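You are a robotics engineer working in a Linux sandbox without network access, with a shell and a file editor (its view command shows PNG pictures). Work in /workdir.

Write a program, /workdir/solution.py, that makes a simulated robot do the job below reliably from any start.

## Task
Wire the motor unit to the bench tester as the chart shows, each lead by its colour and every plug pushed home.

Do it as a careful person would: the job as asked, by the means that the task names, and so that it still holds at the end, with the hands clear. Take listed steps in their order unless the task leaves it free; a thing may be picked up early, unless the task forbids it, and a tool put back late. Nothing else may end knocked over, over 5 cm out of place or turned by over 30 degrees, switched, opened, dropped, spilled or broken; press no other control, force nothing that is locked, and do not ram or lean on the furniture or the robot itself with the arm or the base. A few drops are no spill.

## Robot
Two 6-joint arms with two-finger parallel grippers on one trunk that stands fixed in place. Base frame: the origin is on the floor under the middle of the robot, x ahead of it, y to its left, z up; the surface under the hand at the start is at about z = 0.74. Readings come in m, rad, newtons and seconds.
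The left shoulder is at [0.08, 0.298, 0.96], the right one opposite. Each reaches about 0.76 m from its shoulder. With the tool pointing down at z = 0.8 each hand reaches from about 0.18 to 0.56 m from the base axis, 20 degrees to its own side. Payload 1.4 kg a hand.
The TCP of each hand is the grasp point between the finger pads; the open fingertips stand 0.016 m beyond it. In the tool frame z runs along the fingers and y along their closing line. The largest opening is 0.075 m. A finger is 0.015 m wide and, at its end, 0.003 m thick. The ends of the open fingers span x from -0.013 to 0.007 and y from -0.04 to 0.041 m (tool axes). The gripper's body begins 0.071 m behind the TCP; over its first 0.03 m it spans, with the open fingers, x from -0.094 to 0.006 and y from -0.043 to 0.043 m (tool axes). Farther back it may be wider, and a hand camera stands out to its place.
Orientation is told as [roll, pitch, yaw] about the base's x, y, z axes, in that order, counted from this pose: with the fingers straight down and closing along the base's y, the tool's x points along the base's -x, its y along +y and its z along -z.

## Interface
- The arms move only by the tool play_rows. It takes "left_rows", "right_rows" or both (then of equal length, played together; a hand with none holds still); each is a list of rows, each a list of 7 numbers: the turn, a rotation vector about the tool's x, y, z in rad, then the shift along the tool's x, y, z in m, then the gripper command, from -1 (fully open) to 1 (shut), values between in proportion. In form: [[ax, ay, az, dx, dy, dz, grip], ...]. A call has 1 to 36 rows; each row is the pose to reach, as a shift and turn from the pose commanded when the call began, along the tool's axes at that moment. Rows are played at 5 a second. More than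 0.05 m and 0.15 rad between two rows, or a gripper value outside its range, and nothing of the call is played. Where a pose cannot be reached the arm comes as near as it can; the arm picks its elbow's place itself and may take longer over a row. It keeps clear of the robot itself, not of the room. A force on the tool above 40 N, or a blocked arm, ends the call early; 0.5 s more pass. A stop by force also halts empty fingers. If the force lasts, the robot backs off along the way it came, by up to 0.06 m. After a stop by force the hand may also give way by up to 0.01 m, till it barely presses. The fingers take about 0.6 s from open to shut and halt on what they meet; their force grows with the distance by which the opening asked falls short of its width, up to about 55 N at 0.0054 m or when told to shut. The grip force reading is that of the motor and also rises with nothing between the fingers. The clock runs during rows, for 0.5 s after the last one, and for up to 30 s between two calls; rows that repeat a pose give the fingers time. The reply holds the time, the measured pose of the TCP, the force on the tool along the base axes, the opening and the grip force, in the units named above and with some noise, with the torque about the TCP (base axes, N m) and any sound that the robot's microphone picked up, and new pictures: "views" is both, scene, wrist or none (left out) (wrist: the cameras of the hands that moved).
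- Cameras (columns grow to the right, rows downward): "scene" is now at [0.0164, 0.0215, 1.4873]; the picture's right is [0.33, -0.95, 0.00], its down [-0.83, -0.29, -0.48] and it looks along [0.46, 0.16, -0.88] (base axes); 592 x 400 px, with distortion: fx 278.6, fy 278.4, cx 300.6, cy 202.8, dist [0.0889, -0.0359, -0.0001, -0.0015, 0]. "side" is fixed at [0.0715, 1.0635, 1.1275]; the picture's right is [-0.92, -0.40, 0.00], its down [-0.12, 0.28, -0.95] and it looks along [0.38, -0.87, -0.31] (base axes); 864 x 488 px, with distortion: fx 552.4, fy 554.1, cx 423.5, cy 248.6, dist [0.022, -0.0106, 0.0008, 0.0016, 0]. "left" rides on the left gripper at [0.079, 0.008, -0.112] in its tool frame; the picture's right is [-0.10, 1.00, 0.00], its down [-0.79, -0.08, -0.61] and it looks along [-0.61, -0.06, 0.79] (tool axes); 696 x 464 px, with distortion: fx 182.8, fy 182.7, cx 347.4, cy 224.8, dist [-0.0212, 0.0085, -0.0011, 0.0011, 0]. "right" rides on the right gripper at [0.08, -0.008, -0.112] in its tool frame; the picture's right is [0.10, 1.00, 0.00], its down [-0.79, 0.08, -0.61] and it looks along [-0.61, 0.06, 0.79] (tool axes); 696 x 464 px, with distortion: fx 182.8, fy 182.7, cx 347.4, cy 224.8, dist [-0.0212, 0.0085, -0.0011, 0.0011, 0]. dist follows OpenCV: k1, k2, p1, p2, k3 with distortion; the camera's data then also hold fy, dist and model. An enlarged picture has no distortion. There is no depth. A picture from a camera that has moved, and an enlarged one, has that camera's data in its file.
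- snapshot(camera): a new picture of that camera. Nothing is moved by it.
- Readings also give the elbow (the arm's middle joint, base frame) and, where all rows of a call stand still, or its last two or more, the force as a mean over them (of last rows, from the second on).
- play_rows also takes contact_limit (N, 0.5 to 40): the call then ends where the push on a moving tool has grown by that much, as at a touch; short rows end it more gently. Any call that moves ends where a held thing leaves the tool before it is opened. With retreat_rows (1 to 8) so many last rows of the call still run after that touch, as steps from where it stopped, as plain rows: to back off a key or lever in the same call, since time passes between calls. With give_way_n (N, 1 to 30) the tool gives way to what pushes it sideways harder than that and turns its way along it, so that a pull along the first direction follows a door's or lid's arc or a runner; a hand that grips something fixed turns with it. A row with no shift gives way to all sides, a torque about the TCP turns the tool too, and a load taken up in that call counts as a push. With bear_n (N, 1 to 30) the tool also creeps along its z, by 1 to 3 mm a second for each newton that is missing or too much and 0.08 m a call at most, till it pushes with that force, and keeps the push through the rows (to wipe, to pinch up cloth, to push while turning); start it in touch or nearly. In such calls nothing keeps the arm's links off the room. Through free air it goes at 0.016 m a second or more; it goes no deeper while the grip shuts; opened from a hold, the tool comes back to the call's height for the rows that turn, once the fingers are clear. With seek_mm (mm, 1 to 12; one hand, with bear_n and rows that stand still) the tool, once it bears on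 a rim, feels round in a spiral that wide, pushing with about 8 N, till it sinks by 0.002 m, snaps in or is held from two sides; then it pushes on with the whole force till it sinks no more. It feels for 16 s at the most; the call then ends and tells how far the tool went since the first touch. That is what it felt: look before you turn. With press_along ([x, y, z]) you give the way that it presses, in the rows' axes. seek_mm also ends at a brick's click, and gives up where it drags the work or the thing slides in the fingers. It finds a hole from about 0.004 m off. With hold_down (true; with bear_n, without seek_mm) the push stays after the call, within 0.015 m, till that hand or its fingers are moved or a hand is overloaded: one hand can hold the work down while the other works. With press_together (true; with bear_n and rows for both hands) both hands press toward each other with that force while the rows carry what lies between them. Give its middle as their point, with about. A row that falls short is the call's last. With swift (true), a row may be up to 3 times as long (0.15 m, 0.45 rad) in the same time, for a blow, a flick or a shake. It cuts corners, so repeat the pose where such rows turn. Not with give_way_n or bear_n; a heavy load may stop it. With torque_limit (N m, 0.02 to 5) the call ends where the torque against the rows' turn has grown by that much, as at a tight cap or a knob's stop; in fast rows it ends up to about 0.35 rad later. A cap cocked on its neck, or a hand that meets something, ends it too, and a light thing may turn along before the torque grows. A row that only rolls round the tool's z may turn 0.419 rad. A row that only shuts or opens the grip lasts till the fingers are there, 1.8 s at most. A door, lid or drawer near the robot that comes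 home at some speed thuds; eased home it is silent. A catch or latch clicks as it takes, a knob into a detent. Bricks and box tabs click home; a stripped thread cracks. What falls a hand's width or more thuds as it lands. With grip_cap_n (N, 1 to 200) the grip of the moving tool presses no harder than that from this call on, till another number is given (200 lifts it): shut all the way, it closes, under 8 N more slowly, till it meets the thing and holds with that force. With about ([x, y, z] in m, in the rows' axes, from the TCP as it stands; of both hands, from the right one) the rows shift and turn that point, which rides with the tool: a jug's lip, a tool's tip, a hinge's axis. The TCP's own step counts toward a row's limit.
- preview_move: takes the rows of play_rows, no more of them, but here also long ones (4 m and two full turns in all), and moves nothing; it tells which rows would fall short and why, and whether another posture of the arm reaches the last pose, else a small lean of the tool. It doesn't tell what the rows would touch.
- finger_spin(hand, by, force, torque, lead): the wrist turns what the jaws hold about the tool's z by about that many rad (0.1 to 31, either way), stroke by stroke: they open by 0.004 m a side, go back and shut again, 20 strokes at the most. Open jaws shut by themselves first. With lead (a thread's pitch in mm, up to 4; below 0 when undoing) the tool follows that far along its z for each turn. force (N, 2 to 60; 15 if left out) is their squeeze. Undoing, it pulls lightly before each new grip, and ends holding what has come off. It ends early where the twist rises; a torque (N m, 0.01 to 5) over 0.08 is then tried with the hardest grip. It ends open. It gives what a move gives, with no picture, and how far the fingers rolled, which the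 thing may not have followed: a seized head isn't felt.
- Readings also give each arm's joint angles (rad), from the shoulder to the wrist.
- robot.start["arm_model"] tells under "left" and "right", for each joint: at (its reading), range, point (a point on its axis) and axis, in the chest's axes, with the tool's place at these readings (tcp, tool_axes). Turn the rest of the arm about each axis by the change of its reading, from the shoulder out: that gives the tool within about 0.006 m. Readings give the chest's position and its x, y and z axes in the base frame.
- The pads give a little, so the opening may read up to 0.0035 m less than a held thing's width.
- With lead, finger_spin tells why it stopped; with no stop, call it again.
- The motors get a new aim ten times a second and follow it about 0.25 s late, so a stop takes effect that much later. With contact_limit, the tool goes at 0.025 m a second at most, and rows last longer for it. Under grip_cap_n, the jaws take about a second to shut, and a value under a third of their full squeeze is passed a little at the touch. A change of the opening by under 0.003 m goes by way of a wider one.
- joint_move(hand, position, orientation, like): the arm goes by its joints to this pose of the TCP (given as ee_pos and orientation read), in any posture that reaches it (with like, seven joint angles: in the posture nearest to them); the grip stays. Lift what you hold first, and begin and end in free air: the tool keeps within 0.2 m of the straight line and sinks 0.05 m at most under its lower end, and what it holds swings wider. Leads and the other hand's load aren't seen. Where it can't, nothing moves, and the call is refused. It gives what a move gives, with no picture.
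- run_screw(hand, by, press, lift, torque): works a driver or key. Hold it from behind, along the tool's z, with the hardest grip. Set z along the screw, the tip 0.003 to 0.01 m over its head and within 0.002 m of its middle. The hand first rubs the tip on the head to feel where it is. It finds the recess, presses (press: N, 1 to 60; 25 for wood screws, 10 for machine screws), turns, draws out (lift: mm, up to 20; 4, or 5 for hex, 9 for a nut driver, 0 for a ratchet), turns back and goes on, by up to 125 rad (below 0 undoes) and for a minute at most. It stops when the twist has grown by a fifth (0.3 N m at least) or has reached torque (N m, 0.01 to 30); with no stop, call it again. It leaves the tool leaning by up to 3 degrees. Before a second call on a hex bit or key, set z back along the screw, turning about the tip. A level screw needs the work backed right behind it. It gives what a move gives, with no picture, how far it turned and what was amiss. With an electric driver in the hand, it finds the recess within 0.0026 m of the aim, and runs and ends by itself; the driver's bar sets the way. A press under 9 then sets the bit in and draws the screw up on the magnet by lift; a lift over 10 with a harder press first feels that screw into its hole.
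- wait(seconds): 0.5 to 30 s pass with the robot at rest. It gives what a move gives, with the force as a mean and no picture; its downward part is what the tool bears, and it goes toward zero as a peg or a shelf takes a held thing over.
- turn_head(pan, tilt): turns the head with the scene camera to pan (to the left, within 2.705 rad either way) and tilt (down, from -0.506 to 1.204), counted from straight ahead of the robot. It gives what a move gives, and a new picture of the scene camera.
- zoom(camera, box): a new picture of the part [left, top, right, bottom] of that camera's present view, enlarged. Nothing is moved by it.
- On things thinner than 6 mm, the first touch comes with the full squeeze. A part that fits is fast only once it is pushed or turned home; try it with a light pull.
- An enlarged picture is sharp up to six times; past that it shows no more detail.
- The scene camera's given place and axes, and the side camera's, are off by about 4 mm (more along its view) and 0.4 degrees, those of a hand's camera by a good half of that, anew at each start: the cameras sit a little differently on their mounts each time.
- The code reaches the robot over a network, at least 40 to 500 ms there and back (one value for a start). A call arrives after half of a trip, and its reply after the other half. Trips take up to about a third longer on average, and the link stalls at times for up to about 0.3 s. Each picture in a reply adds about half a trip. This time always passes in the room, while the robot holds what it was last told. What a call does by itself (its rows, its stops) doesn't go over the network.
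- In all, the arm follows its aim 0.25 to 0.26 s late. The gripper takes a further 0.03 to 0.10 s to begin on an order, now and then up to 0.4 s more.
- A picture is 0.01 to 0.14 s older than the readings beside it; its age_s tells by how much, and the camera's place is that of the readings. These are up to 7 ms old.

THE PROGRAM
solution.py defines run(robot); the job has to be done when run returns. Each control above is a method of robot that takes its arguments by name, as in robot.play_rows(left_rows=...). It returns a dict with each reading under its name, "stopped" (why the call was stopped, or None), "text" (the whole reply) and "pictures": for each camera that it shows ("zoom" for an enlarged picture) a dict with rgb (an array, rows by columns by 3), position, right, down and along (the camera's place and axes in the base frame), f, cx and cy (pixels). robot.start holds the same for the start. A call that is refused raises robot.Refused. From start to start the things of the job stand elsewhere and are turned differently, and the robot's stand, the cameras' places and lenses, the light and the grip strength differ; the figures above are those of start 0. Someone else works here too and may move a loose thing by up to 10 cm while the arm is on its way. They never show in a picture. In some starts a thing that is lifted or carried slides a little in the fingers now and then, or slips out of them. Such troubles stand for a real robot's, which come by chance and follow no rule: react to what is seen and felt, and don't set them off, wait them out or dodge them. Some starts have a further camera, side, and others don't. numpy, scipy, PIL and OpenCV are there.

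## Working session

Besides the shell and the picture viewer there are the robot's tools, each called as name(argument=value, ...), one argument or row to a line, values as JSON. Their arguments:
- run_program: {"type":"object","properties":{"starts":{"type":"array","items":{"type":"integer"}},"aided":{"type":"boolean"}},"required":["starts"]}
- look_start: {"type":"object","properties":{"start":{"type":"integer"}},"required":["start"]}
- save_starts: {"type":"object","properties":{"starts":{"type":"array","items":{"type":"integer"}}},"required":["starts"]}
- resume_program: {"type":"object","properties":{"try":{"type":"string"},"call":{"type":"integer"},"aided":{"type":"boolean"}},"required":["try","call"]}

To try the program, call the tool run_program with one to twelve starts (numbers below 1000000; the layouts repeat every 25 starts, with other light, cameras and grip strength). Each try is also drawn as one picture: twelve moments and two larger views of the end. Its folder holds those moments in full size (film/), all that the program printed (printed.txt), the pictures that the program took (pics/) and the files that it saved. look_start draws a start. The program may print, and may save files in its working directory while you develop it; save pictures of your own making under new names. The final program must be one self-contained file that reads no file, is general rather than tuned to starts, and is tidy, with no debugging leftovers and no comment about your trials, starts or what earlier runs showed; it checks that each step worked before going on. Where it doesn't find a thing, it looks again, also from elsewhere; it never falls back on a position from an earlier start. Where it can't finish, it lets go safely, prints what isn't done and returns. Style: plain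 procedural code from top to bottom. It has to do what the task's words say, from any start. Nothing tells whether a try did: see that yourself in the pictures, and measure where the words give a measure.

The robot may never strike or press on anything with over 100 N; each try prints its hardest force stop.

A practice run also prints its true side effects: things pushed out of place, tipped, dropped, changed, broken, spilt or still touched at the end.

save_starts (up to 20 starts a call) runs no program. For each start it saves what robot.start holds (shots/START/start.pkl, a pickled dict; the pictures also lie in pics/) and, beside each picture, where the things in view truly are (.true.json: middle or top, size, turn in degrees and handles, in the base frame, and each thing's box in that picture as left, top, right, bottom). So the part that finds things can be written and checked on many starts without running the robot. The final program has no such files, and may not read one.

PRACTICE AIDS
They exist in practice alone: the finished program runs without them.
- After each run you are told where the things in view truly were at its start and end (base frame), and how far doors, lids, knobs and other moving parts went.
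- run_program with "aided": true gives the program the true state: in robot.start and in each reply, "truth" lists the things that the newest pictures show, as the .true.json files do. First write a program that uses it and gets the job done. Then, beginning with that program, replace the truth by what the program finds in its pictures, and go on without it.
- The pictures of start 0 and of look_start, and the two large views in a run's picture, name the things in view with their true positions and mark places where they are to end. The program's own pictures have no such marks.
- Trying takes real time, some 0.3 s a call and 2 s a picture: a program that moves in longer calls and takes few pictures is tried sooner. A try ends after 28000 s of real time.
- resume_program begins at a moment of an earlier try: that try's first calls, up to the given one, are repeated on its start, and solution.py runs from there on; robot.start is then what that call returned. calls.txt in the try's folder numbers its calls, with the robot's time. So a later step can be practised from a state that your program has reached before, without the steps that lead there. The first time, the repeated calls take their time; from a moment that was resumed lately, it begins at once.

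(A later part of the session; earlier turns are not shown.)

View /workdir/runs/037_start1016/film.png

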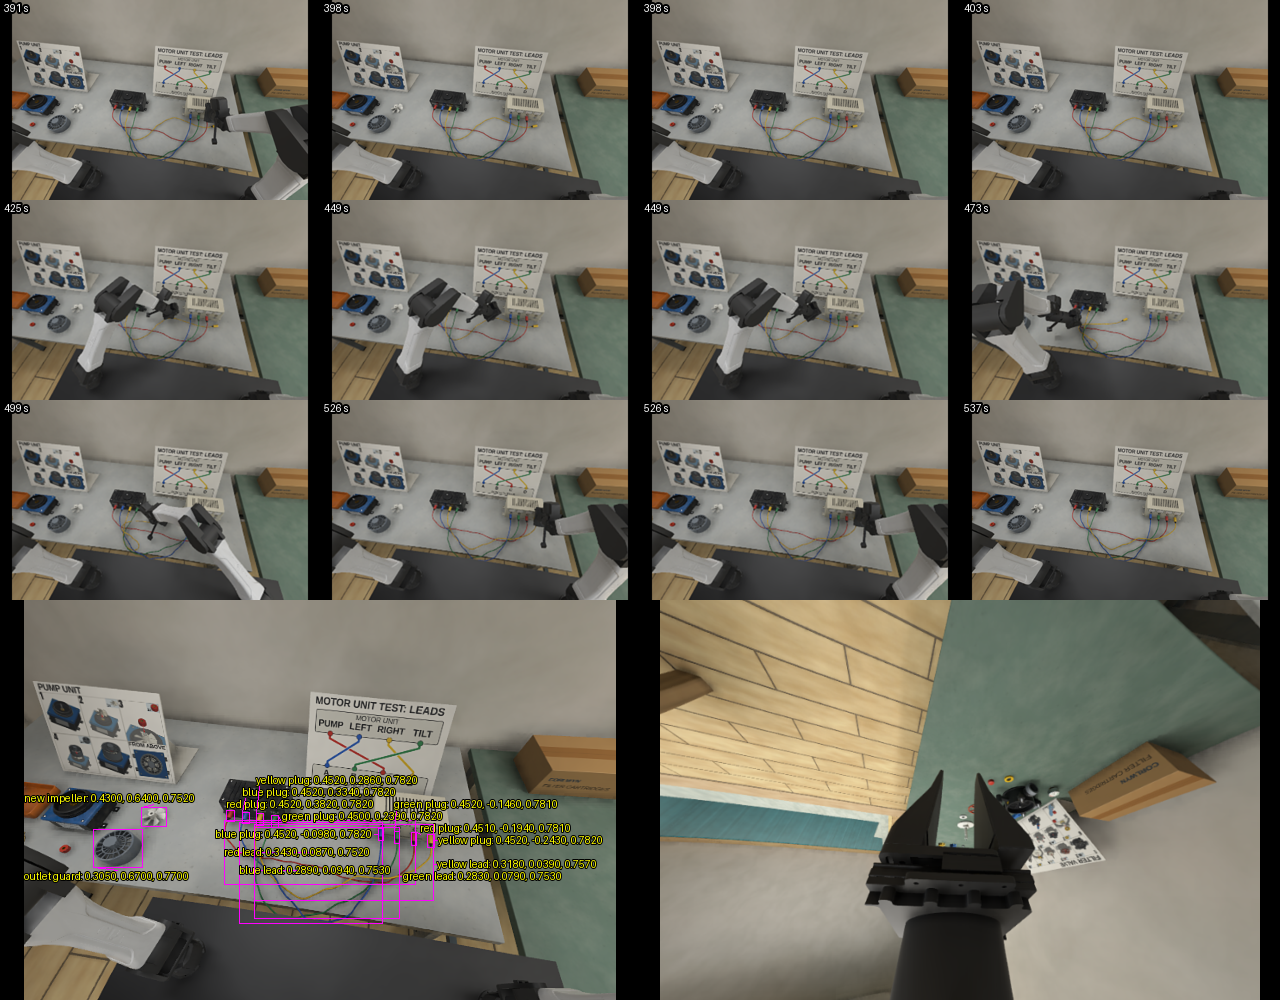

